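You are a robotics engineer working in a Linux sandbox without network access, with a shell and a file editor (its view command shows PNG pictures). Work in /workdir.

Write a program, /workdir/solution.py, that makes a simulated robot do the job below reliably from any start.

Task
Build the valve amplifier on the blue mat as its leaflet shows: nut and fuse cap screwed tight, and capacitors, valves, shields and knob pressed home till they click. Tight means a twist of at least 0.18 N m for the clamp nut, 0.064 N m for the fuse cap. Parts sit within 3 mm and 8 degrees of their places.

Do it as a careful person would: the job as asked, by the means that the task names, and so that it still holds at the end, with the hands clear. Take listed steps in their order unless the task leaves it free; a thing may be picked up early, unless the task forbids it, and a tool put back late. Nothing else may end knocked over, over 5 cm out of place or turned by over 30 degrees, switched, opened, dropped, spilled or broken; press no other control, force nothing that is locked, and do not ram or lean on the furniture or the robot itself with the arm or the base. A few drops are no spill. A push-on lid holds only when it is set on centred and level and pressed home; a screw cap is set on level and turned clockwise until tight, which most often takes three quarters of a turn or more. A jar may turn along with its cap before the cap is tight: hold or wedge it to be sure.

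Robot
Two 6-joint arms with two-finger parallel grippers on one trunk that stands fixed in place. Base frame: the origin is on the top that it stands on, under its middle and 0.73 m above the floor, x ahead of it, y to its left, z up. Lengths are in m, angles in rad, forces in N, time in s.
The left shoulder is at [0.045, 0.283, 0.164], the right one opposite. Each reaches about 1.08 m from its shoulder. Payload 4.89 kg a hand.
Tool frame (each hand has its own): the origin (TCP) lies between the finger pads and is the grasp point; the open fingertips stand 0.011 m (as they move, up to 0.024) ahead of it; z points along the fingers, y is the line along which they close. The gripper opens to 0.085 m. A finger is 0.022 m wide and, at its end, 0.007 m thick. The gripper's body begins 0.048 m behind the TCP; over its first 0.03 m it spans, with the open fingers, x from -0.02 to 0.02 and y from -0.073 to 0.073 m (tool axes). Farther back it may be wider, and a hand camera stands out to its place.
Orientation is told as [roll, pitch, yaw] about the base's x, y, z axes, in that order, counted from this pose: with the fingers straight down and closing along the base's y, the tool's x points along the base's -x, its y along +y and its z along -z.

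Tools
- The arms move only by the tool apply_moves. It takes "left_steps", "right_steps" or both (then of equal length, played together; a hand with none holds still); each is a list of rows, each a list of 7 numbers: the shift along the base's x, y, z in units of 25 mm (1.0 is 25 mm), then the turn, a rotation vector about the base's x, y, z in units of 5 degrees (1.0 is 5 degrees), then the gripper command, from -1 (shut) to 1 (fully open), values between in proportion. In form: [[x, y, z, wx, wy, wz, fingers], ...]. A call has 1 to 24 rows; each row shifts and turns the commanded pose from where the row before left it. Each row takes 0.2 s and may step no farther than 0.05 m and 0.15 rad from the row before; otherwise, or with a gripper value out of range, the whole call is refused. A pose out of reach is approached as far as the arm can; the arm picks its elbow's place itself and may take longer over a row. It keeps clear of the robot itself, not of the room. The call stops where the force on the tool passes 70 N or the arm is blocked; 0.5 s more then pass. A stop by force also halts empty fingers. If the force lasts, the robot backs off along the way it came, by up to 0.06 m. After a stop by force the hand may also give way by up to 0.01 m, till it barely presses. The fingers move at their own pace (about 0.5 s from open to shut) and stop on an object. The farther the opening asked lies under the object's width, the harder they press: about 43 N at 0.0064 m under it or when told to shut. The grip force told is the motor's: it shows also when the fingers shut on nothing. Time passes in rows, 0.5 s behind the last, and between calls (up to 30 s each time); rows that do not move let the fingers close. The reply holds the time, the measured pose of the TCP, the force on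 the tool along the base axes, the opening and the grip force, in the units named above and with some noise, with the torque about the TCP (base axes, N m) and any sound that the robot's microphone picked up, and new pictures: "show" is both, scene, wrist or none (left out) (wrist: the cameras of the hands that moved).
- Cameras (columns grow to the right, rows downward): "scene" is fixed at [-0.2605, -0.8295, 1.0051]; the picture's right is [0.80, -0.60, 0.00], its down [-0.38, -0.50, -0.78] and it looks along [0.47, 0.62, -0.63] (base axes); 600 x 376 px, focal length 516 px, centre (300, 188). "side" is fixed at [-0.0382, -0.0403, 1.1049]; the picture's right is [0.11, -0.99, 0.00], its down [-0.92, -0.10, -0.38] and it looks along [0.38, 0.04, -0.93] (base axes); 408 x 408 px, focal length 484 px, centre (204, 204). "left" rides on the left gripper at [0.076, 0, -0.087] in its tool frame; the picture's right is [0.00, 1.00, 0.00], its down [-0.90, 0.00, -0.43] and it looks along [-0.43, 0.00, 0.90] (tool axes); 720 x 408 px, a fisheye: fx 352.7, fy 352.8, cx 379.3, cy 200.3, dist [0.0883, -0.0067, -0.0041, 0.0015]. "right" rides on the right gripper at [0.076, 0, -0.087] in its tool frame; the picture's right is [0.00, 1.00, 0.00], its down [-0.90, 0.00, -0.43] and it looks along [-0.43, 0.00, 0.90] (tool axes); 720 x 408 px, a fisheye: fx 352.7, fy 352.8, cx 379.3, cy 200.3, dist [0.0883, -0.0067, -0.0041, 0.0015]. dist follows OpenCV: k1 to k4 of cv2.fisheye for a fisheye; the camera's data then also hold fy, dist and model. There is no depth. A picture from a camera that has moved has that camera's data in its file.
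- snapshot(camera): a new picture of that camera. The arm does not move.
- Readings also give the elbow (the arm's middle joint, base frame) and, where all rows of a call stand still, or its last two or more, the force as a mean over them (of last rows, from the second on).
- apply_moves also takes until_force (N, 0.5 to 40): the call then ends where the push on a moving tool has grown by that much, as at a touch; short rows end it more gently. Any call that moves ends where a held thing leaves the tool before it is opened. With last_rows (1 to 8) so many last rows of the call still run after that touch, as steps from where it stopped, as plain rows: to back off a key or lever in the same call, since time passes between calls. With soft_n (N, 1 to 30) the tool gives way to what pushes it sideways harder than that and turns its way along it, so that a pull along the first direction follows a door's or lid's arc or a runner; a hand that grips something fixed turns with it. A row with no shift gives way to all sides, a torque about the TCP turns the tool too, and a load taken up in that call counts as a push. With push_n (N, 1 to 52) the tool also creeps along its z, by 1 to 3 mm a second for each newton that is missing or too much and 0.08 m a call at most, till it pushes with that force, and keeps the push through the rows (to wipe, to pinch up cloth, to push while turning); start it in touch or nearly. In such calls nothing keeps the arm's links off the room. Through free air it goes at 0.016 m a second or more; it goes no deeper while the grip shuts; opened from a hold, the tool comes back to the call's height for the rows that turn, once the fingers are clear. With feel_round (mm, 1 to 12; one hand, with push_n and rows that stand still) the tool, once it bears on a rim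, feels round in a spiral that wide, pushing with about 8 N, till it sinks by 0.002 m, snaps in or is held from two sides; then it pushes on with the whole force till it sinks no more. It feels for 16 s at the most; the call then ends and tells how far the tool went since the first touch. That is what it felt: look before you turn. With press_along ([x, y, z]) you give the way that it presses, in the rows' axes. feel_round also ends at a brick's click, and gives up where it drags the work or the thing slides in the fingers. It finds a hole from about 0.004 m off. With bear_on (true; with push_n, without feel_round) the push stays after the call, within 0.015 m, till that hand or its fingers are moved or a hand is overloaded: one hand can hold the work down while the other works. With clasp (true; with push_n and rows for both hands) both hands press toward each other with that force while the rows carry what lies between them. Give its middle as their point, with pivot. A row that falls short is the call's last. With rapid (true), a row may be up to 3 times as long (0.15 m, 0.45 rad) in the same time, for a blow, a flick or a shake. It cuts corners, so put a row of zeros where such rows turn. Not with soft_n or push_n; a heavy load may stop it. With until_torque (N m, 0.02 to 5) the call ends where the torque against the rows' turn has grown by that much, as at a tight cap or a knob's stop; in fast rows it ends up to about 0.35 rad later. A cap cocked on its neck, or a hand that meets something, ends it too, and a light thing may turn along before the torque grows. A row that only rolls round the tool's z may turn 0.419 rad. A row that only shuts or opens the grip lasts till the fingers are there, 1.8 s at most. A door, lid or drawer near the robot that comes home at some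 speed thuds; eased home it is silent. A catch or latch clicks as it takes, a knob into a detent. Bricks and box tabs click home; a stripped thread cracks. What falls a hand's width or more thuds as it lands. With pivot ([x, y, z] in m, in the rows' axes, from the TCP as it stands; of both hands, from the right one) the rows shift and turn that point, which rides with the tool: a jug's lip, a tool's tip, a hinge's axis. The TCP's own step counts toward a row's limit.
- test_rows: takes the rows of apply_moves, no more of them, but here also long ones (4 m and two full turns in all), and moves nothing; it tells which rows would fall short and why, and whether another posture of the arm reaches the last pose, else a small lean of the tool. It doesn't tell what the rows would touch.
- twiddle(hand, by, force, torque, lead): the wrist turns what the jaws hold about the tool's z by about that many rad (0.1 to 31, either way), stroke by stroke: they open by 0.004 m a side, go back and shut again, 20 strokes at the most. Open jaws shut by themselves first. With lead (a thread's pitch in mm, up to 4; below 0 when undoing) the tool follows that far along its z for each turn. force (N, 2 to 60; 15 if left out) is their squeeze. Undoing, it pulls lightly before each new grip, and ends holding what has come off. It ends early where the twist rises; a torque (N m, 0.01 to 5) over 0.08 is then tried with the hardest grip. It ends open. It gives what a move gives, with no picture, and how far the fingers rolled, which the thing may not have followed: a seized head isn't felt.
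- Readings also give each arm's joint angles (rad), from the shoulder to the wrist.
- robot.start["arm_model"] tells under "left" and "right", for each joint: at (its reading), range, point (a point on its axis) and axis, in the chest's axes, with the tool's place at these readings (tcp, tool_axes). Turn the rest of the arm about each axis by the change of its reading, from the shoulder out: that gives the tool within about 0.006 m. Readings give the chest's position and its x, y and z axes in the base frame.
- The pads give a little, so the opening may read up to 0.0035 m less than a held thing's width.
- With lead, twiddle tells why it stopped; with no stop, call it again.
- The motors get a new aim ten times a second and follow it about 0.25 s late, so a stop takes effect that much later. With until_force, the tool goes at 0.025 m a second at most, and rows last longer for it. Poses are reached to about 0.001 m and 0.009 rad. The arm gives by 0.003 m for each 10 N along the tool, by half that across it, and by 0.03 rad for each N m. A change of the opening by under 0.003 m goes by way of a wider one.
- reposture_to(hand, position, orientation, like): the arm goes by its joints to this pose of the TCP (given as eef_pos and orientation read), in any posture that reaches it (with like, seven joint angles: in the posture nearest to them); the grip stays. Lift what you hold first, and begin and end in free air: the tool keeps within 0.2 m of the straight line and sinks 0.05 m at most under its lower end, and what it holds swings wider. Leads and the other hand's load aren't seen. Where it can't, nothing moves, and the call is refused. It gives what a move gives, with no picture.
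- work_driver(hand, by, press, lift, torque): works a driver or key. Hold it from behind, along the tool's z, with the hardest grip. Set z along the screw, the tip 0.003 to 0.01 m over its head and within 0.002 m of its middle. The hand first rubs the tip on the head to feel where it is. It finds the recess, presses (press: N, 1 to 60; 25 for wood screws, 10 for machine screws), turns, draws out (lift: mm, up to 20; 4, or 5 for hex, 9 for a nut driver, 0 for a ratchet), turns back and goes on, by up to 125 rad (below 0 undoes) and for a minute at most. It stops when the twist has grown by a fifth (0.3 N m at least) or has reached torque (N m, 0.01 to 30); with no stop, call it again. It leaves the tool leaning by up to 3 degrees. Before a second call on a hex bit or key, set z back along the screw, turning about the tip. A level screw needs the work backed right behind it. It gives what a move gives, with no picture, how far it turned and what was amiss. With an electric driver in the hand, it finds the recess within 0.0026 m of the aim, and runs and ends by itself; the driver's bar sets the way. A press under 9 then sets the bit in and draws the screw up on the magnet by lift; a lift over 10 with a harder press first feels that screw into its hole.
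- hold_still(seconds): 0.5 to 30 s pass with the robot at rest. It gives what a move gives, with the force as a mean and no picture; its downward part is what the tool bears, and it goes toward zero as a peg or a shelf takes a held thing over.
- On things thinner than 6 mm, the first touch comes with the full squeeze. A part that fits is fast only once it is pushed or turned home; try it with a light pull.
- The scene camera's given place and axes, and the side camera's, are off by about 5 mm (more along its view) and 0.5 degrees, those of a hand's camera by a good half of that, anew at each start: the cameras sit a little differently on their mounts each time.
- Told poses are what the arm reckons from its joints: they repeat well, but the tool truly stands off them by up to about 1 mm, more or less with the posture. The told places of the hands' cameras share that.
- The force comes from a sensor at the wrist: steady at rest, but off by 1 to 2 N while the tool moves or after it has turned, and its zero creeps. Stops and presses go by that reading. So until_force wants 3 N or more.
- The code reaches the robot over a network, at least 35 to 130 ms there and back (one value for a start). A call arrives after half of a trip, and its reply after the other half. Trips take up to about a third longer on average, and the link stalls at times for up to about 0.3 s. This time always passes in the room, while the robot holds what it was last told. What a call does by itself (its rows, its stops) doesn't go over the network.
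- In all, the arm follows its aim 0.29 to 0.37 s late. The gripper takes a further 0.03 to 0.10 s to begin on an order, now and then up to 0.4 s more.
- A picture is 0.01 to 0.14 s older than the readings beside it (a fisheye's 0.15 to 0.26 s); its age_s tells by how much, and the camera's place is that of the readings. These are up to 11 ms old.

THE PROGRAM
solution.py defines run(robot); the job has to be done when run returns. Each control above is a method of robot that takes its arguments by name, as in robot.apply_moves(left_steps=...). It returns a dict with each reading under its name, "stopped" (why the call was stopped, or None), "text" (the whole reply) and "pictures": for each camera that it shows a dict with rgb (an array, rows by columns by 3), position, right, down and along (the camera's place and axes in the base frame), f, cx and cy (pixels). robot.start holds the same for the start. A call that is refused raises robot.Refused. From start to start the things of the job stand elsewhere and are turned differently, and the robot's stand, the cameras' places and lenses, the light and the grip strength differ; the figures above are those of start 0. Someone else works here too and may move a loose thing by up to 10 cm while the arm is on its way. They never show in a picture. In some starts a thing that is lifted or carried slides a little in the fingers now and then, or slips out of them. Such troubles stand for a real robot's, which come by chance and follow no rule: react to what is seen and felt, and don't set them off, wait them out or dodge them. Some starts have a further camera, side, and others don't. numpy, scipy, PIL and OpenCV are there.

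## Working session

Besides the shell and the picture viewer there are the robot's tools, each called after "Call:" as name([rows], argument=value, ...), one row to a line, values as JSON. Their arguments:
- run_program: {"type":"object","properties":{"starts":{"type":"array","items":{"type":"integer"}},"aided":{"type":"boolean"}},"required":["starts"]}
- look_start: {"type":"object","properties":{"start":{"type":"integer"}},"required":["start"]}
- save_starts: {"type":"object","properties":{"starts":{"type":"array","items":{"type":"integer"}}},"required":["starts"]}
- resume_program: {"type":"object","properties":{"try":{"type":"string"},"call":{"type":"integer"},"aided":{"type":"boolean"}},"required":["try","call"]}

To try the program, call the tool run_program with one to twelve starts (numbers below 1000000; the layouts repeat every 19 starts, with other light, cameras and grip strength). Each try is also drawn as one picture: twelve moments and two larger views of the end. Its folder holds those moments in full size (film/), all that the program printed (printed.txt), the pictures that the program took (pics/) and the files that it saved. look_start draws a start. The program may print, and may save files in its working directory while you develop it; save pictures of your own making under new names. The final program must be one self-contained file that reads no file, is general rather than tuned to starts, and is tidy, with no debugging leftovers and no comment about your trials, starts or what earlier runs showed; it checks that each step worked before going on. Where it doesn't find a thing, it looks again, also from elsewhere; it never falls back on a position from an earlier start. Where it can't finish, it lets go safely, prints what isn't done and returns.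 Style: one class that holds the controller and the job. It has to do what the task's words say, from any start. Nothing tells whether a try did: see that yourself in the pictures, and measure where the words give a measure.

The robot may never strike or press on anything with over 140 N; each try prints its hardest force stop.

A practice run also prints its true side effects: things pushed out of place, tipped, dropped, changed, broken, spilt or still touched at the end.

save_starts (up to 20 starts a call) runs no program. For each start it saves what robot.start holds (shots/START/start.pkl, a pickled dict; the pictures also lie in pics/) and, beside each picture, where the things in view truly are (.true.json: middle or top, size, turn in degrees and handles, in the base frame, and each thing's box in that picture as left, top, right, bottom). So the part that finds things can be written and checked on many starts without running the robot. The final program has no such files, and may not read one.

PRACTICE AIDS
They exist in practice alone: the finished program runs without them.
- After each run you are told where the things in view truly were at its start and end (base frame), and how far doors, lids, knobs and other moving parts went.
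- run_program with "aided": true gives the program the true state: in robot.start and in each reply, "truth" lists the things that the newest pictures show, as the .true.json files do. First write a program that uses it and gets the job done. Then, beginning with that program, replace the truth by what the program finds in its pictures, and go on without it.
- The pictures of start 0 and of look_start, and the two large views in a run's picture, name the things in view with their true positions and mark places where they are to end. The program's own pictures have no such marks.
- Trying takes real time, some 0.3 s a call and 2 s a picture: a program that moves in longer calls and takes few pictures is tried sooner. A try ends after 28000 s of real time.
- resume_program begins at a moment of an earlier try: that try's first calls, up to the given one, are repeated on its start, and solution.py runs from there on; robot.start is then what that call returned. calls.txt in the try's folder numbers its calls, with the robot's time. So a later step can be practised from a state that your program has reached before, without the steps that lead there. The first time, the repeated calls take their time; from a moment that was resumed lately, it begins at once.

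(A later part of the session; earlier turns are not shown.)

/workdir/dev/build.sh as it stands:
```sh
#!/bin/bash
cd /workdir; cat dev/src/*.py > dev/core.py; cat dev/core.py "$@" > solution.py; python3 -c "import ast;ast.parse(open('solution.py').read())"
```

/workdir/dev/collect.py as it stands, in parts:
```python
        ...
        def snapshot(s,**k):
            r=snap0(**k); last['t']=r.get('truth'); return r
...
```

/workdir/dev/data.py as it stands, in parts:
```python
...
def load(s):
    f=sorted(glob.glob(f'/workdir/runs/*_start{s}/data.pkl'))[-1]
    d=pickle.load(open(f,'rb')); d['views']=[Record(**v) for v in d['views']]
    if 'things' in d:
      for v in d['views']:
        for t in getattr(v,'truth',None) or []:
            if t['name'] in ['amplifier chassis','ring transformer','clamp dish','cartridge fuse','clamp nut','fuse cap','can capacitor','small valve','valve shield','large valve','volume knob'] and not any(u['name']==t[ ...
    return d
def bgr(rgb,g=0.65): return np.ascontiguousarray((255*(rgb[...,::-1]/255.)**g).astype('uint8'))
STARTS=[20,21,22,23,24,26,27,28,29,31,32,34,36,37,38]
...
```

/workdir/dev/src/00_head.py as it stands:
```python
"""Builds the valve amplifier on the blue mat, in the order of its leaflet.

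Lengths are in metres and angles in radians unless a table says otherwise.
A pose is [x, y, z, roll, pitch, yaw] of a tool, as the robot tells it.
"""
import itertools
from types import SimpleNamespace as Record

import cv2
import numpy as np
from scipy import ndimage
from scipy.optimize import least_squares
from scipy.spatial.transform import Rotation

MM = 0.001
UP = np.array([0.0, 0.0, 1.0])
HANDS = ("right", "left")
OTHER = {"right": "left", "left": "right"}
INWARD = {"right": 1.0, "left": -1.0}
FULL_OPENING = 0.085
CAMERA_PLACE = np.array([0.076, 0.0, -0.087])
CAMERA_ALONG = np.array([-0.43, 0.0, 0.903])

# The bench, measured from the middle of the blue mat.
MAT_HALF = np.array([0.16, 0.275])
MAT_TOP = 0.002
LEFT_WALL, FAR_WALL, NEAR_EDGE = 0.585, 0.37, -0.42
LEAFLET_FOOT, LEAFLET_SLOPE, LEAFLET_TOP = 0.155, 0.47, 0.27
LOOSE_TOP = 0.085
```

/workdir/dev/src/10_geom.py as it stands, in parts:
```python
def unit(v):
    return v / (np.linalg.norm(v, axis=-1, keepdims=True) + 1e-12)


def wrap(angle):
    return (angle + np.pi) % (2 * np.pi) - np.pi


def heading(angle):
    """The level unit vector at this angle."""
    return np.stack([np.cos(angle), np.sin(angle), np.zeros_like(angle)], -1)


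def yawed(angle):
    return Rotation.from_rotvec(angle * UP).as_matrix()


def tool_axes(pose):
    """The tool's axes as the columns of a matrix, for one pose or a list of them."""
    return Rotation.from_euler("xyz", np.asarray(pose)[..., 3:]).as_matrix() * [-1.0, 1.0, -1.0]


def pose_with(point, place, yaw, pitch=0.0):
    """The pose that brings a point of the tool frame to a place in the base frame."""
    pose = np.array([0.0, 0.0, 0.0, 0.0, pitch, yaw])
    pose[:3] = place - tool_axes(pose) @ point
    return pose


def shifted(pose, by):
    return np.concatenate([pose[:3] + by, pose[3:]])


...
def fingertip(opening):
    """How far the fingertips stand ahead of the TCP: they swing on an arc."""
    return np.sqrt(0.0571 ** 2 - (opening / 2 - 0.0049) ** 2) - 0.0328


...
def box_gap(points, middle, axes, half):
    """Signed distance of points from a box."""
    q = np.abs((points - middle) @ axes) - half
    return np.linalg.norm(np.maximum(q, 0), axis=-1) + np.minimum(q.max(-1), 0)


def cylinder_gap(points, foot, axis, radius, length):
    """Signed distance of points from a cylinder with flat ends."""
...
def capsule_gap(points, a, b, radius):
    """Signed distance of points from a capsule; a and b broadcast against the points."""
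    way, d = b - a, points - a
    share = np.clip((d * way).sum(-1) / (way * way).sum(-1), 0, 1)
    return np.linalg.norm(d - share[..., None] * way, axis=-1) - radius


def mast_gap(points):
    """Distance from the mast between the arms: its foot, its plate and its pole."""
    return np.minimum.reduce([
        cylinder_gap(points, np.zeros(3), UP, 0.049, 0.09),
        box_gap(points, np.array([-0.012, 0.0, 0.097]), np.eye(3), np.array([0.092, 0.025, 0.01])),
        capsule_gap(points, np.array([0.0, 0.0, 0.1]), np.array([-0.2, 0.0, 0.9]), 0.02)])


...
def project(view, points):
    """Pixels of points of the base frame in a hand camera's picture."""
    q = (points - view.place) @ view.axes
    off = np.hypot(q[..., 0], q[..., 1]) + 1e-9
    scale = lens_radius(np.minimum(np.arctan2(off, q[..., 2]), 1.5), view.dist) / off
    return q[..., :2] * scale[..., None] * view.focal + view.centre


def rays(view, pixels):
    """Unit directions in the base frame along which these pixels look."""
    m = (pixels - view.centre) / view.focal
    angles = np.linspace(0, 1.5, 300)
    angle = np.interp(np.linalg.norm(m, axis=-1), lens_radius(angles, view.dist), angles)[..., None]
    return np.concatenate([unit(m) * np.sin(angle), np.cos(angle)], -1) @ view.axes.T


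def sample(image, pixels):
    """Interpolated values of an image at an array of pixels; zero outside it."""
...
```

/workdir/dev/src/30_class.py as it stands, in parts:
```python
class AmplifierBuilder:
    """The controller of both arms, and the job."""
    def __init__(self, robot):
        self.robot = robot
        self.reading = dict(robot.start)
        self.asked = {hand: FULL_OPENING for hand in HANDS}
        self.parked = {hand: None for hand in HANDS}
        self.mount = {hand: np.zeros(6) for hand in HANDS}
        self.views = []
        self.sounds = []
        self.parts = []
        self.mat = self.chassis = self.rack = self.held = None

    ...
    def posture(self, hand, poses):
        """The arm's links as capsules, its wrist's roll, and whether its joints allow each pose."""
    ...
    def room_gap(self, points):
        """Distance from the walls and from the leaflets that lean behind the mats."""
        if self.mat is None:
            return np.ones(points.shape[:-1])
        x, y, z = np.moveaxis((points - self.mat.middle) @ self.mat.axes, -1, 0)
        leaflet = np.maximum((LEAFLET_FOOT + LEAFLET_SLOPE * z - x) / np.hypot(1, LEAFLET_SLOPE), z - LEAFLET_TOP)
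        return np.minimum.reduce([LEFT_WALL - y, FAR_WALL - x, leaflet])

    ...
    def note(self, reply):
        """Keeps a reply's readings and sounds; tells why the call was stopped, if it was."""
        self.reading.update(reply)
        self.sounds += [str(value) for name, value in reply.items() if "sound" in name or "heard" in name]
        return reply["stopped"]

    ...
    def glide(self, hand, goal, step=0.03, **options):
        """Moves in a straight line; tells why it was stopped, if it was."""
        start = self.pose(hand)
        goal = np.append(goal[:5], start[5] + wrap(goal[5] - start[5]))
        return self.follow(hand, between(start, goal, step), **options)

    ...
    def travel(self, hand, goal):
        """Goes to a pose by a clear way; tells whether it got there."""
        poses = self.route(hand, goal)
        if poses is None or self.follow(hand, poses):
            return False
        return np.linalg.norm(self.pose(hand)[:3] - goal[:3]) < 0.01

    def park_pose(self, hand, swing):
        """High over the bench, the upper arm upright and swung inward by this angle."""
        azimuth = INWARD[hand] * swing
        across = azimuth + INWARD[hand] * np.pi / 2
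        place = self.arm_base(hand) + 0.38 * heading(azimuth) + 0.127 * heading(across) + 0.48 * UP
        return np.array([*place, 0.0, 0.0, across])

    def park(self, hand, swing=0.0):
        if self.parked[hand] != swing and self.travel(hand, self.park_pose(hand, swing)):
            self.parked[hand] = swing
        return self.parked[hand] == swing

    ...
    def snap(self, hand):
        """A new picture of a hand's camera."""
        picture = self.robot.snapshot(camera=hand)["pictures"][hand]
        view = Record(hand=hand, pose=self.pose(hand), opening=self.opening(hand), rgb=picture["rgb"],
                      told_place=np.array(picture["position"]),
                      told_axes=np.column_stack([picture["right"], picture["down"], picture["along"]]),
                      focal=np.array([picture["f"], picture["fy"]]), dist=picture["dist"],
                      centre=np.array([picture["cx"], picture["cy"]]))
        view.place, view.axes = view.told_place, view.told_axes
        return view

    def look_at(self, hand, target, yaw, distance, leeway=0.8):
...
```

View /workdir/pics/a.png

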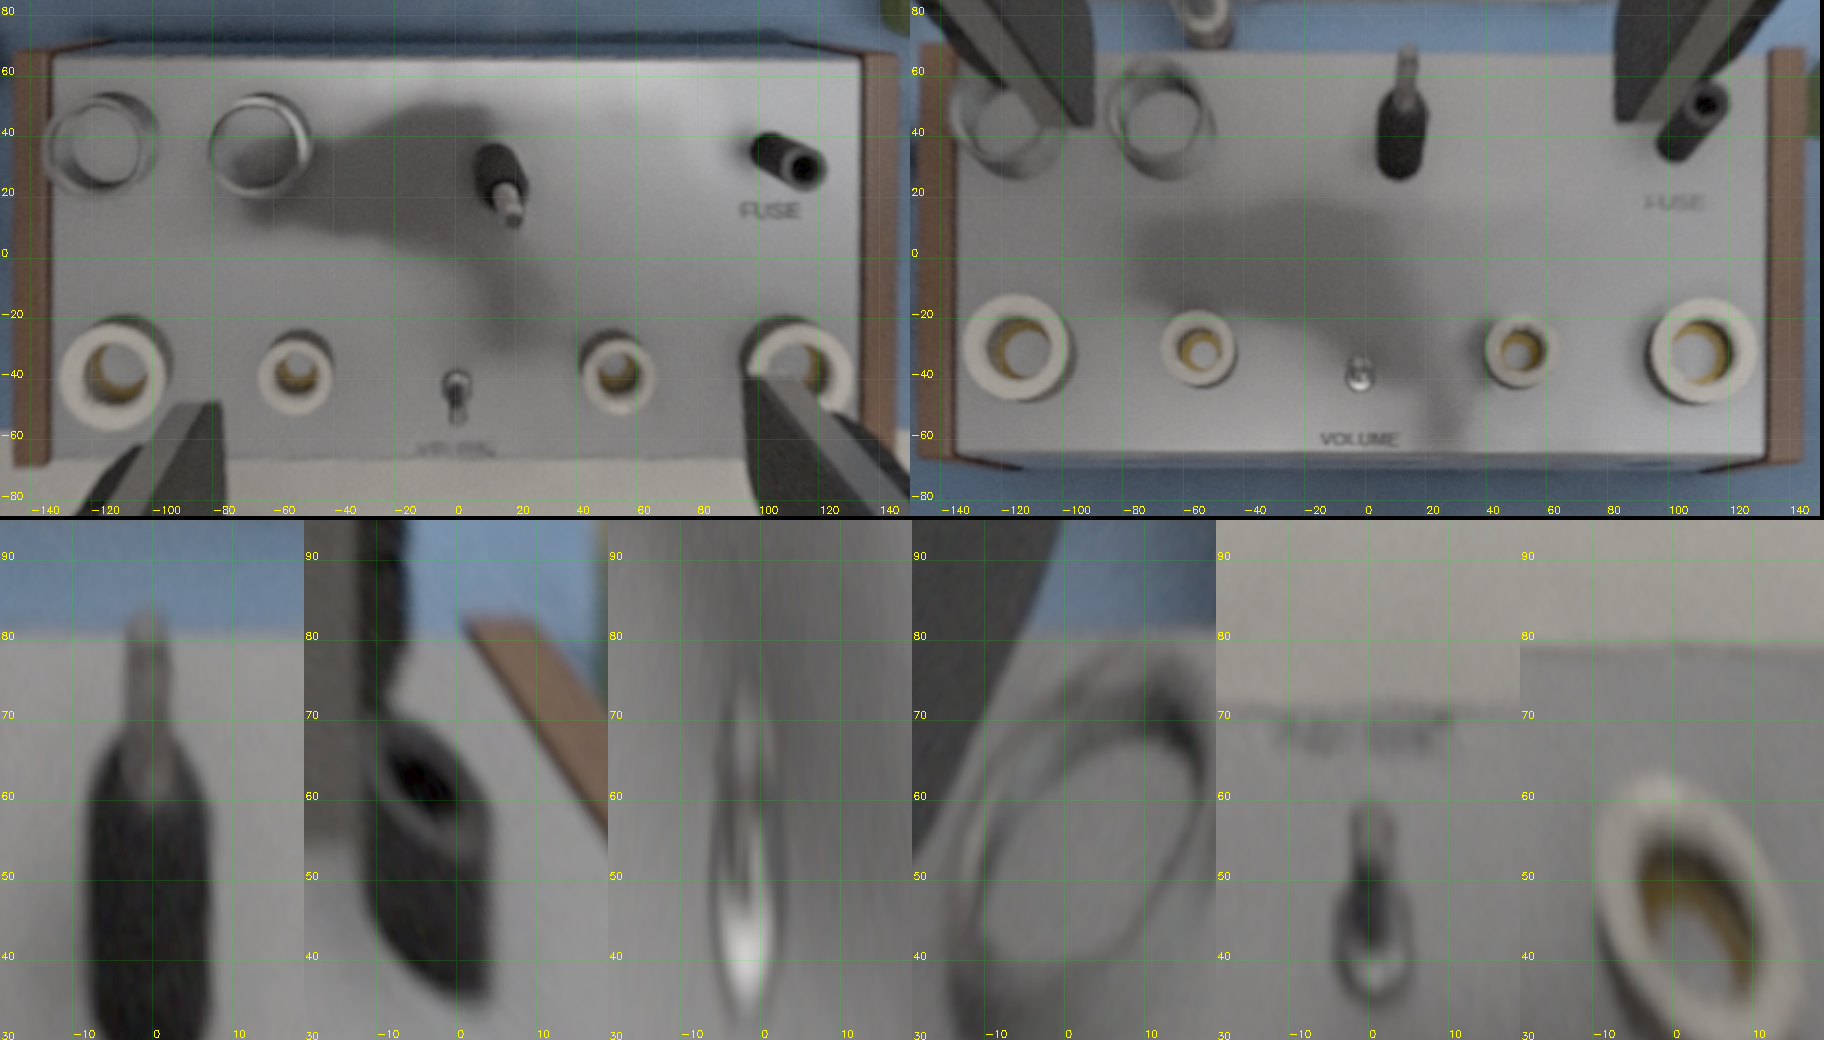

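```bash
cd /workdir/dev; cat > src/05_models.py <<'E'
# Paints: mean and spread of log(red / green), log(green / blue) and log(lightness / the bench's).
PAINTS = {
    "mat": ((-0.36, -0.34, -0.3), (0.16, 0.12, 0.7)),
    "wood": ((0.3, 0.2, -0.45), (0.11, 0.13, 0.6)),
    "copper": ((0.6, 0.75, -0.7), (0.2, 0.4, 0.7)),
    "orange": ((0.55, 0.65, -0.2), (0.15, 0.25, 0.45)),
    "red": ((0.8, -0.02, -0.6), (0.3, 0.15, 0.6)),
    "brass": ((0.08, 0.65, -0.6), (0.16, 0.3, 0.9)),
    "cream": ((0.04, 0.2, 0.0), (0.08, 0.11, 0.45)),
    "brown": ((0.25, 0.05, -0.9), (0.16, 0.16, 0.5)),
    "black": ((0.0, -0.03, -1.3), (0.13, 0.13, 0.55)),
    "grey": ((0.0, -0.05, -0.5), (0.11, 0.11, 0.6)),
    "steel": ((0.0, -0.05, -0.1), (0.11, 0.11, 1.0)),
}

# Round things as stacks of tubes: outer radius, inner radius, from, to (all in mm), paint.
# Glass hides nothing; an inner radius below zero makes a dome.
SHAPES = {
    "transformer": [(28, 9, 3, 24, "copper"), (25, 10, 24, 28, "copper")],
    "dish": [(23, 21, 0, 9, "steel"), (21, 3.4, 0, 2, "steel")],
    "nut": [(7, 3, 0, 8, "black"), (13.5, 3, 8, 20, "black")],
    "fuse": [(3.1, 0, 0, 6, "steel"), (3, 0, 6, 26, "glass"), (3.1, 0, 26, 32, "steel")],
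    "fuse cap": [(10.5, 7, 0, 12, "orange"), (10.5, 0, 12, 25, "orange")],
    "capacitor": [(12.5, 0, 0, 30, "red"), (12.5, 0, 30, 33, "steel"), (12.5, 10, 33, 42, "red"),
                  (10, 0, 33, 42, "steel")],
    "small valve": [(10.5, 0, 6, 9, "black"), (10.2, 0, 9, 42, "glass"), (9, 0, 14, 15, "steel"),
                    (5.5, 0, 15, 36, "grey"), (10.2, -1, 42, 51, "steel")],
    "shield": [(14, 12, 0, 44, "brass")],
    "large valve": [(14.5, 0, 6, 22, "brown"), (14, 0, 22, 63, "glass"), (12.5, 0, 27, 28, "steel"),
                    (8, 0, 28, 58, "grey"), (14, -1, 63, 74, "steel")],
    "knob": [(14, 3.2, 0, 12, "cream"), (14, 0, 12, 17, "cream")],
    "post": [(8, 0, 0, 24, "black"), (3, 0, 24, 43, "steel")],
    "fuse holder": [(6.5, 3.5, 0, 20, "black")],
    "clip": [(15.5, 13, 0, 10, "steel")],
    "small socket": [(11.5, 7, 0, 8, "cream")],
    "large socket": [(17, 10.5, 0, 8, "cream")],
    "shaft": [(5, 0, 0, 4, "steel"), (3, 0, 4, 16, "steel")],
}

# The chassis in its own frame, whose origin lies under its middle.
CHASSIS_HALF = np.array([0.142, 0.067])
PLATE_HALF = np.array([0.130, 0.065])
PLATE_TOP, CHEEK_TOP = 0.044, 0.046
FIXTURES = [("post", 12, 30), ("fuse holder", 102, 35), ("clip", -112, 36), ("clip", -62, 36),
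            ("small socket", -52, -35), ("small socket", 52, -35),
            ("large socket", -110, -35), ("large socket", 110, -35), ("shaft", 0, -40)]

E
cat > src/20_vision.py <<'E'

def round_kind(name):
    """A round thing's size, and the points by which it is known in a picture.

    Points are [toward the camera, sideways, along the axis]. For each slant of
    the line of sight, a table tells which of them the thing itself hides.
    """
    tubes = SHAPES[name]

    def paint_at(points):
        out, z = np.hypot(points[..., 0], points[..., 1]), points[..., 2]
        found = np.full(z.shape, -1)
        for outer, inner, low, high, paint in tubes:
            bulge = np.sqrt(np.clip(1 - ((z - low) / (high - low)) ** 2, 0, 1)) if inner < 0 else 1
            if paint != "glass":
                found[(out < outer * bulge) & (out >= inner) & (z >= low) & (z < high)] = list(PAINTS).index(paint)
        return found

    def seen(points):
        slants = np.linspace(0, np.pi, 37)
        sight = np.stack([np.sin(slants), 0 * slants, np.cos(slants)], -1)
        line = np.arange(0.8, 60, 0.8)[:, None, None, None] * sight[:, None] + np.array(points)
        return (paint_at(line) >= 0).sum(0) < 1

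    edges, spots, domes = [], [], []
    rings = {(r, z) for outer, inner, low, high, paint in tubes if inner >= 0 and paint != "glass"
             for r in (outer, inner) for z in (low, high) if r > 0}
    for r, z in sorted(rings):
        a, b, c, d = paint_at(np.array([[r + dr, 0, z + dz] for dr in (-0.2, 0.2) for dz in (-0.2, 0.2)]))
        if (a, b) != (c, d) and (a, c) != (b, d):
            count = 2 * int(np.clip(r, 5, 14))
            for out in heading((np.arange(count) + 0.5) * 2 * np.pi / count):
                edges.append((r * out + z * UP, np.cross(UP, out) * 2 * np.pi * r / count))
    for outer, inner, low, high, paint in tubes:
        if inner < 0:
            domes.append((outer * MM, low * MM, (high - low) * MM))
            spots.append((0, 0, high - 0.2))
            continue
        count = int(np.ceil((high - low) / 4.5))
        for z in low + (np.arange(count) + 0.5) * (high - low) / count:
            faint = 0.4 if paint == "glass" else 1.0
            edges += [((0, side * outer, z), faint * (high - low) / count * UP) for side in (-1, 1)]
        if paint != "glass":
            count = round((high - low) / 9)
            spots += [(outer - 0.2) * heading(angle) + (low + (k + 0.5) * (high - low) / count) * UP
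                      for k in range(count) for angle in (-0.7, 0.0, 0.7)]
            if outer - inner > 3:
                spots += [(outer + inner) / 2 * heading(k * np.pi / 2) + z * UP
                          for k in range(4) for z in (low + 0.2, high - 0.2)]
    points, tangents = np.array(edges, float).swapaxes(0, 1)
    spots = np.array(spots)
    paints = np.array(list(PAINTS.values()))[paint_at(spots)]
    return Record(name=name, radius=max(t[0] for t in tubes) * MM, height=max(t[3] for t in tubes) * MM,
                  points=points * MM, tangents=tangents * MM, points_seen=seen(points), domes=domes,
                  spots=spots * MM, spots_seen=seen(spots), paint=(paints[:, 0], paints[:, 1]))


KINDS = {name: round_kind(name) for name in SHAPES}


def facing(kind, feet, axes, camera):
    """Frames (as rows) of round things, turned toward the camera, and the slant of its line of sight."""
    sight = unit(camera - feet - kind.height / 2 * axes)
    sideways = unit(np.cross(axes, sight + 1e-7))
    slant = np.arccos(np.clip((sight * axes).sum(-1), -1, 1))
    return np.stack([np.cross(sideways, axes), sideways, axes], -2), slant


def slant_row(slant):
    return np.rint(slant * 36 / np.pi).astype(int)


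def round_outline(kind, feet, axes, camera):
    """Edge points and their tangents, for a list of poses. Tangents of hidden points are zero."""
    frames, slant = facing(kind, feet, axes, camera)
    points = np.broadcast_to(kind.points, (len(feet),) + kind.points.shape)
    tangents = kind.tangents * kind.points_seen[slant_row(slant)][..., None]
    for radius, low, rise in kind.domes:
        angle = np.linspace(-1.4, 1.4, 9)[:, None]
        far = unit(np.stack([-np.cos(slant) / rise, 0 * slant, np.sin(slant) / radius], -1))[:, None]
        sideways, scale = np.array([0.0, 1.0, 0.0]), np.array([radius, radius, rise])
        points = np.concatenate([points, (np.cos(angle) * far + np.sin(angle) * sideways) * scale + low * UP], 1)
        tangents = np.concatenate([tangents, (np.cos(angle) * sideways - np.sin(angle) * far) * scale * 0.35], 1)
    return feet[:, None] + points @ frames, tangents @ frames


def rectangle_outline(low, high, z, step=0.006):
    """Edge points and tangents of a level rectangle."""
    corners = np.array([[*low, z], [high[0], low[1], z], [*high, z], [low[0], high[1], z], [*low, z]])
    knots = np.concatenate([np.linspace(a, b, int(np.linalg.norm(b - a) / step) + 1, endpoint=False)
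                            for a, b in zip(corners, corners[1:])] + [corners[:1]])
    return (knots[1:] + knots[:-1]) / 2, np.diff(knots, axis=0)


def fixture_foot(chassis, fixture):
    return chassis.foot + chassis.axes @ [fixture[1] * MM, fixture[2] * MM, PLATE_TOP]


def outline(thing, camera):
    """Edge points and tangents of a round part, or of a flat thing with its fixtures."""
    if hasattr(thing, "kind"):
        points, tangents = round_outline(thing.kind, thing.foot[None], thing.axis[None], camera)
        return points[0], tangents[0]
    pieces = [(thing.foot + points @ thing.axes.T, tangents @ thing.axes.T) for points, tangents in thing.edges]
    pieces += [outline(Record(kind=KINDS[f[0]], foot=fixture_foot(thing, f), axis=thing.axes[:, 2]), camera)
               for f in thing.fixtures]
    return tuple(np.concatenate(column) for column in zip(*pieces))


def moved(thing, shift, turn=np.eye(3)):
    """A copy of a thing, turned about its foot and shifted."""
    copy = Record(**vars(thing))
    copy.foot = thing.foot + shift
    if hasattr(thing, "kind"):
        copy.axis = turn @ thing.axis
    else:
        copy.axes = turn @ thing.axes
    return copy


def box_range(origin, ways, middle, axes, half):
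    """How far rays run before they meet a box."""
    start, way = (origin - middle) @ axes, ways @ axes + 1e-9
    entry = ((-np.sign(way) * half - start) / way).max(-1)
    leave = ((np.sign(way) * half - start) / way).min(-1)
    return np.where((entry < leave) & (entry > 0), entry, 9.0)


def capsule_range(origin, ways, a, b, radius):
    """About how far rays run before they meet a capsule."""
    line, offset = b - a, a - origin
    slope, ahead = ways @ line, ways @ offset
    share = np.clip((slope * ahead - offset @ line) / (line @ line - slope ** 2 + 1e-9), 0, 1)
    along = ahead + share * slope
    miss = ((offset + share[..., None] * line) ** 2).sum(-1) - along ** 2
    return np.where((miss < radius ** 2) & (along > 0), along - np.sqrt(np.abs(radius ** 2 - miss)), 9.0)


def develop(view):
    """Adds to a view its colours, its gradients and how strongly and which way its edges run."""
    smooth = cv2.GaussianBlur(view.rgb.astype(np.float32), None, 0.9)
    red, green, blue = np.moveaxis(np.log(smooth + 6), -1, 0)
    view.tint = np.stack([red - green, green - blue, np.log(smooth.mean(-1) + 6)], -1)
    channels = smooth @ np.float32([[0.33, 0.35, 0.2], [0.34, -0.35, 0.2], [0.33, 0.0, -0.4]])
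    dx, dy = (cv2.Scharr(channels, -1, *order) / 32 for order in ((1, 0), (0, 1)))
    strength = np.sqrt((dx * dx + dy * dy).sum(-1))
    noise = np.percentile(strength, 35) + 0.004 * np.median(smooth)
    view.dx, view.dy = dx / noise, dy / noise
    twice = np.stack([(dx * dx - dy * dy).sum(-1), 2 * (dx * dy).sum(-1)], -1)
    view.sharp = twice / (strength ** 2 + (2.5 * noise) ** 2)[..., None]
    view.broad = cv2.GaussianBlur(view.sharp, None, float(np.clip(0.5 / view.place[2], 1.0, 3.0)))


def likeness(tints, paint):
    mean, spread = paint
    return 1 / (1 + 0.12 * (((tints - mean) / spread) ** 2).sum(-1)) ** 3


def in_sight(view, points):
    """Pixels of points, and whether the picture shows them."""
    pixels = project(view, points)
    inside = ((pixels > 3) & (pixels < np.array(view.rgb.shape[1::-1]) - 4)).all(-1)
    return pixels, inside & (np.linalg.norm(points - view.place, axis=-1) < sample(view.depth, pixels / 4) + 0.004)


def traced(view, points, tangents):
    """An outline in a picture: its pixels, its normals, and the length in sight that each point stands for."""
    pixels, shown = in_sight(view, points)
    run = (project(view, points + 0.1 * tangents) - pixels) * 10
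    return pixels, unit(run)[..., ::-1] * [1, -1], np.linalg.norm(run, axis=-1) * shown


def edge_support(field, pixels, normals):
    """From -1 to 1, how well the picture's edges run along an outline at each of its points."""
    values, (nx, ny) = sample(field, pixels), np.moveaxis(normals, -1, 0)
    return values[..., 0] * (nx * nx - ny * ny) + values[..., 1] * 2 * nx * ny


def edge_offsets(view, thing, reach):
    """Finds the picture's edges near a thing's outline, within about this many metres.

    Gives the outline's points, how many pixels each lies off its edge, how that changes
    as the point moves, and how much the match is worth.
    """
    points, tangents = outline(thing, view.place)
    pixels, normals, length = traced(view, points, tangents)
    points, pixels, normals, length = (a[length > 0.5] for a in (points, pixels, normals, length))
    slopes = np.stack([((project(view, points + 1e-4 * e) - pixels) * normals).sum(1) for e in np.eye(3)], 1) * 1e4
    span = np.maximum(reach * np.linalg.norm(slopes, axis=1), 2.0)[:, None]
    steps = np.linspace(-1.3, 1.3, 27) * span
    line = pixels[:, None] + steps[..., None] * normals[:, None]
    band = line + np.array([-2, 0, 2])[:, None, None, None] * (normals[:, None, ::-1] * [1, -1])
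    across = sample(view.dx, band) * normals[:, :1, None] + sample(view.dy, band) * normals[:, 1:, None]
    response = np.linalg.norm(across.mean(0), axis=-1)
    before, at, after = response[:, :-2], response[:, 1:-1], response[:, 2:]
    merit = ((at > before) & (at >= after)) * at ** 2 / (at ** 2 + 9) * np.exp(-(steps[:, 1:-1] / span) ** 2)
    best = np.arange(len(points)), (merit * np.sqrt(at)).argmax(1)
    fine = (after - before)[best] / (2 * (2 * at - before - after)[best] + 1e-6)
    offsets = steps[:, 1:-1][best] + np.clip(fine, -1, 1) * 0.1 * span[:, 0]
    return points, offsets, slopes, merit[best] * np.minimum(length / 6, 1), span[:, 0]


def outline_score(views, thing):
    """From 0 to 1, how much of a thing's outline the pictures bear out."""
    total = weight = 0.0
    for view in views:
        pixels, normals, length = traced(view, *outline(thing, view.place))
        total += (edge_support(view.sharp, pixels, normals) * length).sum()
        weight += length.sum()
    return total / (weight + 30)

E
python3 - <<'E'
import re
s=open('src/30_class.py').read()
s=s.replace('''        view.place, view.axes = view.told_place, view.told_axes
        return view
''','''        self.prepare(view)
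        return view

    def prepare(self, view):
        self.aim(view)
        develop(view)
        self.shade(view)

    def aim(self, view):
        """Corrects a view's camera by what is known of how it sits on its mount."""
        mount = self.mount[view.hand]
        view.place = view.told_place + view.told_axes @ mount[:3]
        view.axes = view.told_axes @ Rotation.from_rotvec(mount[3:]).as_matrix()

    def shade(self, view):
        """Works out how far a view's camera sees before the robot or the chassis is in the way."""
        rows, columns = view.rgb.shape[:2]
        ways = rays(view, np.stack(np.meshgrid(np.arange(0, columns + 1, 4), np.arange(0, rows + 1, 4)), -1))
        axes, half, tip = tool_axes(view.pose), view.opening / 2, fingertip(view.opening)
        boxes = [MAST_PLATE]
        for side in (-1, 1):
            boxes += [(view.pose[:3] + axes @ [0, side * (half + 0.0075), tip - 0.02], axes, [0.012, 0.007, 0.021]),
                      (view.pose[:3] + axes @ [0, side * (half + 0.018), tip - 0.07], axes, [0.02, 0.02, 0.035])]
        if self.chassis is not None:
            boxes.append(slab(self.chassis, CHASSIS_HALF - 0.002, PLATE_TOP - 0.002))
        capsules = [MAST_POLE, (0.01 * UP, 0.05 * UP, 0.048)]
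        for hand, pose in ((view.hand, view.pose), (OTHER[view.hand], view.idle_pose)):
            capsules += [(a[0], b[0], radius) for a, b, radius in self.posture(hand, pose[None]).links[:3]]
        ranges = [box_range(view.place, ways, *box) for box in boxes]
        ranges += [capsule_range(view.place, ways, *capsule) for capsule in capsules]
        view.depth = cv2.erode(np.minimum.reduce(ranges).astype(np.float32), np.ones((2, 2)))
''')
s=s.replace('rgb=picture["rgb"],\n','rgb=picture["rgb"],\n                      idle_pose=self.pose(OTHER[hand]),\n').replace('self.mat.middle','self.mat.foot')
open('src/30_class.py','w').write(s)
s=open('src/10_geom.py').read()
s=s.replace('''    return np.minimum.reduce([
        cylinder_gap(points, np.zeros(3), UP, 0.049, 0.09),
        box_gap(points, np.array([-0.012, 0.0, 0.097]), np.eye(3), np.array([0.092, 0.025, 0.01])),
        capsule_gap(points, np.array([0.0, 0.0, 0.1]), np.array([-0.2, 0.0, 0.9]), 0.02)])
''','''    return np.minimum.reduce([cylinder_gap(points, *MAST_FOOT), box_gap(points, *MAST_PLATE),
                              capsule_gap(points, *MAST_POLE)])


def slab(thing, half, height):
    """The box (middle, axes, half size) of a flat thing that stands on its foot."""
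    return thing.foot + height / 2 * thing.axes[:, 2], thing.axes, np.append(half, height / 2)
''')
open('src/10_geom.py','w').write(s)
s=open('src/00_head.py').read()
s=s.replace('''
# The bench,''','''MAST_FOOT = (np.zeros(3), UP, 0.049, 0.09)
MAST_PLATE = (np.array([-0.012, 0.0, 0.097]), np.eye(3), np.array([0.092, 0.025, 0.01]))
MAST_POLE = (np.array([0.0, 0.0, 0.1]), np.array([-0.2, 0.0, 0.9]), 0.02)

# The bench,''')
open('src/00_head.py','w').write(s)
E
cat > src/40_find.py <<'E'
    def fit(self, views, things, leeways, reaches=(4, 3, 2, 1.2, 1.2), calibrate=()):
        """Moves things until their outlines lie on the pictures' edges, and gives the moved copies.

        A thing's leeway is the likely error of its place and turn, as six numbers or as a matrix
        whose columns are the ways it may move. Reaches are in mm, one for each round.
        The cameras of the hands in calibrate are adjusted along with the things.
        """
        things = list(things)
        bases = [np.diag(leeway) if np.ndim(leeway) == 1 else leeway for leeway in leeways]
        bases += [np.diag(MOUNT_LEEWAY)] * len(calibrate)
        gone = np.concatenate([np.zeros(6 * len(things))] + [self.mount[hand] / MOUNT_LEEWAY for hand in calibrate])
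        for reach in reaches:
            matches = []
            for view, (index, thing) in itertools.product(views, enumerate(things)):
                points, offsets, slopes, worth, span = edge_offsets(view, thing, reach * MM)
                rows = np.zeros((len(points), len(bases), 6))
                rows[:, index] = np.hstack([slopes, np.cross(points - thing.foot, slopes)]) @ bases[index]
                if view.hand in calibrate:
                    camera = np.hstack([slopes @ view.axes, np.cross(points - view.place, slopes) @ view.axes])
                    rows[:, len(things) + calibrate.index(view.hand)] = -camera * MOUNT_LEEWAY
                matches.append((rows.reshape(len(points), len(gone)), offsets, worth, span))
            rows, offsets, worth, span = (np.concatenate(column) for column in zip(*matches))
            step = np.zeros(len(gone))
            for tolerance in (0.6, 0.4, 0.25, 0.25):
                weights = worth / (1 + ((offsets - rows @ step) / (tolerance * span)) ** 2) ** 2
                step = np.linalg.solve((rows.T * weights) @ rows + np.eye(len(gone)),
                                       (rows.T * weights) @ offsets - gone)
            gone += step
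            changes = [basis @ part for basis, part in zip(bases, step.reshape(-1, 6))]
            things = [moved(thing, change[:3], Rotation.from_rotvec(change[3:]).as_matrix())
                      for thing, change in zip(things, changes)]
            for hand, change in zip(calibrate, changes[len(things):]):
                self.mount[hand] = self.mount[hand] + change
            for view in views:
                self.aim(view)
        return things

    def tints(self, view, pixels):
        """Colours in a picture, measured against the bench's."""
        return sample(view.tint, pixels) - self.white[view.hand]

    def paint_map(self, views, points, paint):
        """How much each point looks like this paint, over the views that show it."""
        total, count = np.zeros(points.shape[:-1]), np.full(points.shape[:-1], 0.2)
        for view in views:
            pixels, shown = in_sight(view, points)
            total += shown * likeness(self.tints(view, pixels), PAINTS[paint])
            count += shown
        return total / count

    def match_flat(self, views, height, paint, pattern, yaws):
        """Where a level pattern of one paint lies best: its middle and its axes."""
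        cell = 0.004
        places = level_grid((-0.3, -0.7), (0.9, 0.8), cell, height)
        found = self.paint_map(views, places, paint).astype(np.float32)
        offsets = level_grid((-0.32, -0.32), (0.321, 0.321), cell, 0.0)
        best = None
        for yaw in yaws:
            x, y, _ = np.moveaxis(np.abs(offsets @ yawed(yaw)), -1, 0)
            merit = cv2.filter2D(found, -1, pattern(x, y).astype(np.float32), borderType=cv2.BORDER_CONSTANT)
            if best is None or merit.max() > best[0]:
                best = merit.max(), places.reshape(-1, 3)[merit.argmax()] * [1, 1, 0], yawed(yaw)
        return best[1:]

    def balance_white(self, views):
        """Takes the bare bench beside the mat as each camera's measure of colour and lightness."""
        places = level_grid((0.0, -0.3), (0.5, 0.5), 0.01, 0.0)
        if self.mat is not None:
            x, y, _ = np.moveaxis((places - self.mat.foot) @ self.mat.axes, -1, 0)
            places = places[(x < -MAT_HALF[0]) | (y > MAT_HALF[1])]
        for hand in {view.hand for view in views}:
            tints = []
            for view in views:
                if view.hand == hand:
                    pixels, shown = in_sight(view, places)
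                    tints.append(sample(view.tint, pixels)[shown])
            tints = np.concatenate(tints)
            warmth = tints[:, 0] + tints[:, 1]
            self.white[hand] = np.median(tints[np.abs(warmth - np.percentile(warmth, 75)) < 0.2], axis=0)

    def find_mat(self, views):
        def pattern(x, y):
            beyond = np.maximum(x - MAT_HALF[0], y - MAT_HALF[1])
            return np.clip(-beyond / 0.002, -1, 1) * (np.abs(beyond) < 0.03)

        foot, axes = self.match_flat(views, MAT_TOP, "mat", pattern, np.radians(np.arange(-20, 21, 2)))
        mat = Record(foot=foot, axes=axes, edges=[rectangle_outline(-MAT_HALF, MAT_HALF, MAT_TOP, 0.012)], fixtures=[])
        mat, = self.fit(views, [mat], [FLAT_LEEWAY], (8, 5, 3))
        self.mat = mat
        return outline_score(views, mat)

    def find_chassis(self, views, calibrate=()):
        """Finds the chassis by its wooden cheeks, and tells its front from its back by its fixtures."""
        def pattern(x, y):
            beyond = np.maximum(np.abs(x - 0.136) - 0.006, y - CHASSIS_HALF[1])
            return np.clip(0.5 - beyond / 0.004, 0, 1) - 0.25 * (beyond < 0.02)

        foot, axes = self.match_flat(views, MAT_TOP + CHEEK_TOP, "wood", pattern, np.radians(np.arange(0, 180, 2)))
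        cheek = np.array([PLATE_HALF[0], -CHASSIS_HALF[1]])
        points, tangents = rectangle_outline(-PLATE_HALF, PLATE_HALF, PLATE_TOP)
        lengthwise = tangents[:, 1] == 0
        edges = [rectangle_outline(cheek, CHASSIS_HALF, CHEEK_TOP), rectangle_outline(-CHASSIS_HALF, -cheek, CHEEK_TOP),
                 (points[lengthwise], tangents[lengthwise])]
        guesses = [Record(foot=foot + MAT_TOP * UP, axes=axes @ yawed(turn), edges=edges, fixtures=list(FIXTURES))
                   for turn in (0.0, np.pi)]
        guesses = self.fit(views, guesses, [FLAT_LEEWAY] * 2, (8, 6, 4))
        return max(guesses, key=lambda guess: outline_score(views, guess)), [outline_score(views, g) for g in guesses]

E
cat >> src/10_geom.py <<'E'

def level_grid(low, high, cell, z):
    x, y = np.meshgrid(np.arange(low[0], high[0], cell), np.arange(low[1], high[1], cell), indexing="ij")
    return np.stack([x, y, np.full_like(x, z)], -1)

E
cat >> src/05_models.py <<'E'
# Likely errors of place and turn before a fit.
MOUNT_LEEWAY = np.array([0.002, 0.002, 0.003, 0.004, 0.004, 0.004])
FLAT_LEEWAY = np.array([0.01, 0.01, 1e-5, 1e-5, 1e-5, 0.05])
CHASSIS_LEEWAY = np.array([0.01, 0.01, 0.0002, 0.003, 0.003, 0.05])

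E
sed -i 's/        self.views = \[\]/        self.white = {hand: np.zeros(3) for hand in HANDS}\n        self.views = []/' src/30_class.py
./build.sh
cat >> data.py <<'E'
np.set_printoptions(precision=2,suppress=True,linewidth=180)
def setup(s):
    d=load(s); b=AmplifierBuilder(Record(start=d['start']))
    for v in d['views']:
        v.idle_pose=b.park_pose(OTHER[v.hand],0.0); b.prepare(v)
    return d,b,lambda *tags:[v for v in d['views'] if v.tag in tags]
def overlay(v,things,S=3,box=None,g=0.65):
    im=bgr(v.rgb,g); x0=y0=0
    if box is not None:
        c,r=box; x0,y0=int(c[0]-r),int(c[1]-r); im=cv2.warpAffine(im,np.float32([[1,0,-x0],[0,1,-y0]]),(2*r,2*r))
    im=cv2.resize(im,None,fx=S,fy=S,interpolation=cv2.INTER_CUBIC)
    for t in things:
        px,n,l=traced(v,*outline(t,v.place))
        for p in px[l>0.3]: cv2.circle(im,tuple(np.rint(((p-[x0,y0])+.5)*S-.5).astype(int).tolist()),1,(0,255,0),-1)
    return im
E
cat > t1.py <<'E'
from data import *
for s in STARTS[::2]:
    t0=time.time(); d,b,V=setup(s); t1=time.time()
    b.balance_white(V('park')); ms=b.find_mat(V('park')); w0=b.white['right']; b.balance_white(V('survey'))
    ch,sc=b.find_chassis(V('survey'))
    b.chassis=ch
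    for v in d['views']: b.shade(v)
    ch,mat=b.fit(V('survey','chassis'),[ch,b.mat],[CHASSIS_LEEWAY,FLAT_LEEWAY],(7,5,4,3,2,1.5,1.2,1.2),HANDS)
    t=[t for t in d['things'] if 'chassis' in t['name']][0]
    print(s,round(ms,2),np.array(sc),round(outline_score(V('chassis'),ch),2),mat.foot*1e3,(ch.foot-t['centre']+[0,0,.0435])*1e3,Rotation.from_matrix(ch.axes).as_euler('xyz',True),t['yaw'],*[b.mount[h]*1e3 for h in HANDS],w0,b.white['right'],round(t1-t0),round(time.time()-t1))
cv2.imwrite('../pics/a.png',overlay(V('chassis')[3],[ch,mat],2.6)[::-1,::-1][250:850])
E
python3 t1.py
```

```text
20 0.7 [0.37 0.57] 0.59 [361.26  96.     0.  ] [ 1.15  0.49 -0.75] [ -0.05   0.05 -90.04] -90.0 [ 1.09 -0.05 -1.78  2.32  4.7   2.54] [-0.69  0.18 -2.33  3.72  2.38 -0.53] [0.1  0.11 4.69] [0.1  0.12 4.62] 4 3
22 0.75 [0.42 0.24] 0.52 [360.97 -54.9    0.  ] [-0.25 -0.75  0.23] [  0.12   0.52 172.28] 172.0 [-3.   -1.75  1.4  -1.42  3.98 -1.05] [-1.72  1.82 -6.24 -0.05  0.76 -8.35] [0.03 0.08 4.4 ] [0.03 0.08 4.41] 4 3
24 0.91 [0.34 0.54] 0.57 [310.58 145.97   0.  ] [ 0.49 -0.09 -0.68] [ -0.15   0.12 -90.07] -90.0 [ 0.05  0.9  -5.36 -0.   -4.24 -0.44] [-0.32 -3.58 -3.21 -4.45  1.16  0.7 ] [0.03 0.07 4.89] [0.04 0.09 4.73] 3 3
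27 0.85 [0.33 0.48] 0.59 [311.01  95.5    0.  ] [ 1.08  1.38 -1.  ] [ -0.17  -0.1  -85.38] -85.0 [0.25 1.35 5.49 1.53 5.12 7.3 ] [ 1.07 -3.09 -2.25 -3.02 -6.41 -4.45] [0.05 0.09 4.74] [0.05 0.1  4.67] 3 3
29 0.84 [0.3  0.47] 0.53 [361.44 -54.58   0.  ] [ 0.68  0.2  -0.88] [ -0.05   0.02 -88.74] -88.0 [-1.47 -1.63 -1.11 -0.02  4.42  3.51] [-4.51  3.06 -1.73  4.33  1.83 -5.9 ] [0.03 0.07 4.62] [0.03 0.08 4.55] 3 3
32 0.82 [0.29 0.41] 0.53 [360.71  45.     0.  ] [ 0.92  0.27 -0.78] [ -0.18   0.09 -87.69] -88.0 [-1.27  1.26 -7.23 -4.4  -0.25 -2.45] [-2.73 -2.54 -2.81 -3.79 -3.62  1.56] [0.09 0.1  4.67] [0.09 0.11 4.67] 3 3
36 0.61 [0.29 0.46] 0.55 [360.98 145.04   0.  ] [ 0.78  0.44 -0.64] [ -0.09  -0.21 -88.76] -89.0 [ 1.5  -2.02 -5.44 -5.27  4.08  6.13] [-0.59  0.54 -1.76 -1.11  3.54 -2.87] [0.05 0.09 4.69] [0.05 0.1  4.64] 3 3
38 0.88 [0.25 0.42] 0.46 [360.56  43.16   0.  ] [ 0.76 -0.8  -0.72] [  0.16   0.2  -90.23] -90.0 [ 2.64  3.61 -1.36 -2.71 -6.2  -4.03] [ 1.21  0.68 -4.35  2.93 -2.67 -2.89] [0.07 0.1  4.83] [0.07 0.11 4.7 ] 3 3
```

View /workdir/pics/a.png

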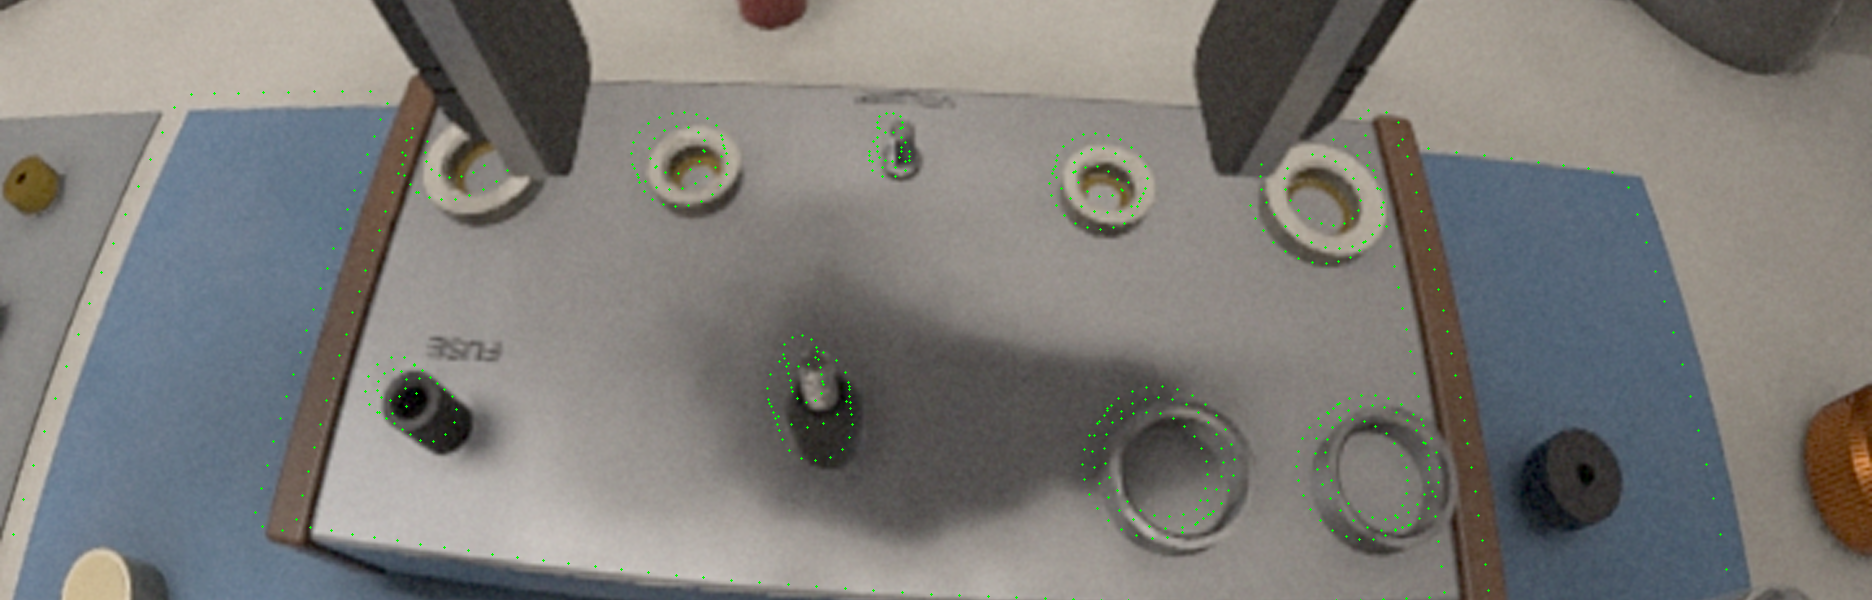

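```bash
cd /workdir; cat > dev/e4.py <<'E'

def run(robot):
    b=AmplifierBuilder(robot)
    for h in HANDS:
        b.glide(h,shifted(b.pose(h),np.array([-0.02,0,0.08]))); b.park(h)
    h='right'; np.set_printoptions(precision=2,suppress=True)
    for yaw in (3.2,1.6,0):
        g=pose_with(CAMERA_PLACE+0.21*CAMERA_ALONG,np.array([.29,.045,.046]),yaw)
        b.travel(h,g); P=[b.pose(h)]; ims=[]; C=[]
        for k in range(4):
            p=robot.snapshot(camera=h)['pictures'][h]; ims.append(cv2.cvtColor(p['rgb'],cv2.COLOR_RGB2GRAY)); C.append(p['position']); import time; time.sleep(0.2)
        b.note(robot.hold_still(seconds=0.5)); P.append(b.pose(h))
        pts=cv2.goodFeaturesToTrack(ims[-1][:240],60,0.02,10)
        print('px',[round(float(np.median(np.linalg.norm(cv2.calcOpticalFlowPyrLK(ims[-1],i,pts,None)[0]-pts,axis=-1))),2) for i in ims[:-1]],'cam',np.linalg.norm(np.array(C)-C[-1],axis=1)*1e3)
        for k in range(3): b.glide(h,g); P.append(b.pose(h))
        print(np.round(wrap(np.array(P)-g)*1e3,1).tolist())
E
dev/build.sh dev/e4.py
```

```text
(no output)
```

Call:
run_program(starts=[38], aided=true)

```text
start 38: the program ran to its end; ended at 33 s after 31 calls; force stops 0; side effects: none; picture: runs/007_start38/film.png
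truly, at the start (base frame, m): amplifier chassis middle [0.291, 0.045, 0.046], turned -90.0 degrees; ring transformer middle [0.32, 0.387, 0.014], turned 177.0 degrees; clamp dish middle [0.454, 0.249, 0.007], turned 122.0 degrees; cartridge fuse middle [0.431, -0.065, 0.022], turned -90.0 degrees; clamp nut middle [0.32, 0.238, 0.012], turned 121.0 degrees; fuse cap middle [0.087, -0.037, 0.013], turned -77.0 degrees; can capacitor middle [0.154, -0.004, 0.021], turned -8.0 degrees; can capacitor middle [0.406, -0.25, 0.023], turned 170.0 degrees; small valve middle [0.449, -0.129, 0.028], turned 9.0 degrees; small valve middle [0.492, -0.025, 0.028], turned -3.0 degrees; valve shield middle [0.171, 0.171, 0.022], turned 45.0 degrees; valve shield middle [0.074, -0.094, 0.022], turned 178.0 degrees; large valve middle [0.39, -0.064, 0.039], turned -109.0 degrees; large valve middle [0.374, 0.249, 0.039], turned -2.0 degrees; volume knob middle [0.38, -0.174, 0.011], turned -56.0 degrees; amplifier leaflet middle [0.63, 0.045, 0.133], turned -90.0 degrees
truly, at the end (base frame, m): amplifier chassis middle [0.291, 0.045, 0.046], turned -90.0 degrees; ring transformer middle [0.32, 0.387, 0.014], turned 177.0 degrees; clamp dish middle [0.454, 0.249, 0.007], turned 122.0 degrees; cartridge fuse middle [0.431, -0.065, 0.022], turned -90.0 degrees; clamp nut middle [0.32, 0.238, 0.012], turned 121.0 degrees; fuse cap middle [0.087, -0.037, 0.013], turned -77.0 degrees; can capacitor middle [0.154, -0.004, 0.021], turned -8.0 degrees; can capacitor middle [0.406, -0.25, 0.023], turned 170.0 degrees; small valve middle [0.449, -0.129, 0.028], turned 9.0 degrees; small valve middle [0.492, -0.025, 0.028], turned -3.0 degrees; valve shield middle [0.171, 0.171, 0.022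], turned 45.0 degrees; valve shield middle [0.074, -0.094, 0.022], turned 178.0 degrees; large valve middle [0.39, -0.064, 0.039], turned -109.0 degrees; large valve middle [0.374, 0.249, 0.039], turned -2.0 degrees; volume knob middle [0.38, -0.174, 0.011], turned -56.0 degrees; amplifier leaflet middle [0.63, 0.045, 0.133], turned -90.0 degrees
px [3.86, 0.53, 0.15] cam [0.51 0.17 0.14 0.  ]
[[0.5, -1.1, 1.3, 2.0, 1.0, -2.8], [0.7, -1.1, 1.3, -2.0, 4.0, -2.8], [-0.3, -0.3, 0.1, -2.0, 4.0, -4.8], [0.7, 0.1, -0.1, -2.0, -7.0, 4.2], [-0.4, 0.7, 0.1, 9.0, 5.0, -4.8]]
px [0.46, 0.46, 0.2] cam [0.22 0.1  0.   0.  ]
[[0.8, -0.0, -0.1, -3.0, -5.0, -1.0], [0.8, -0.0, -0.2, -4.0, -5.0, 2.0], [0.1, 0.1, -0.7, 2.0, 4.0, 2.0], [-0.0, -0.1, 0.7, 2.0, 2.0, 2.0], [-0.2, -0.4, -0.3, -5.0, -9.0, 2.0]]
px [0.56, 0.47, 0.37] cam [0.14 0.14 0.1  0.  ]
[[-0.1, -0.1, -0.0, 0.0, 5.0, -3.0], [-0.1, 0.0, -0.2, 0.0, 5.0, -2.0], [-0.3, -0.1, -0.3, 1.0, -4.0, -2.0], [-0.1, 0.1, 0.7, 0.0, 5.0, -2.0], [-0.2, -0.3, -0.5, 2.0, -4.0, -2.0]]
```

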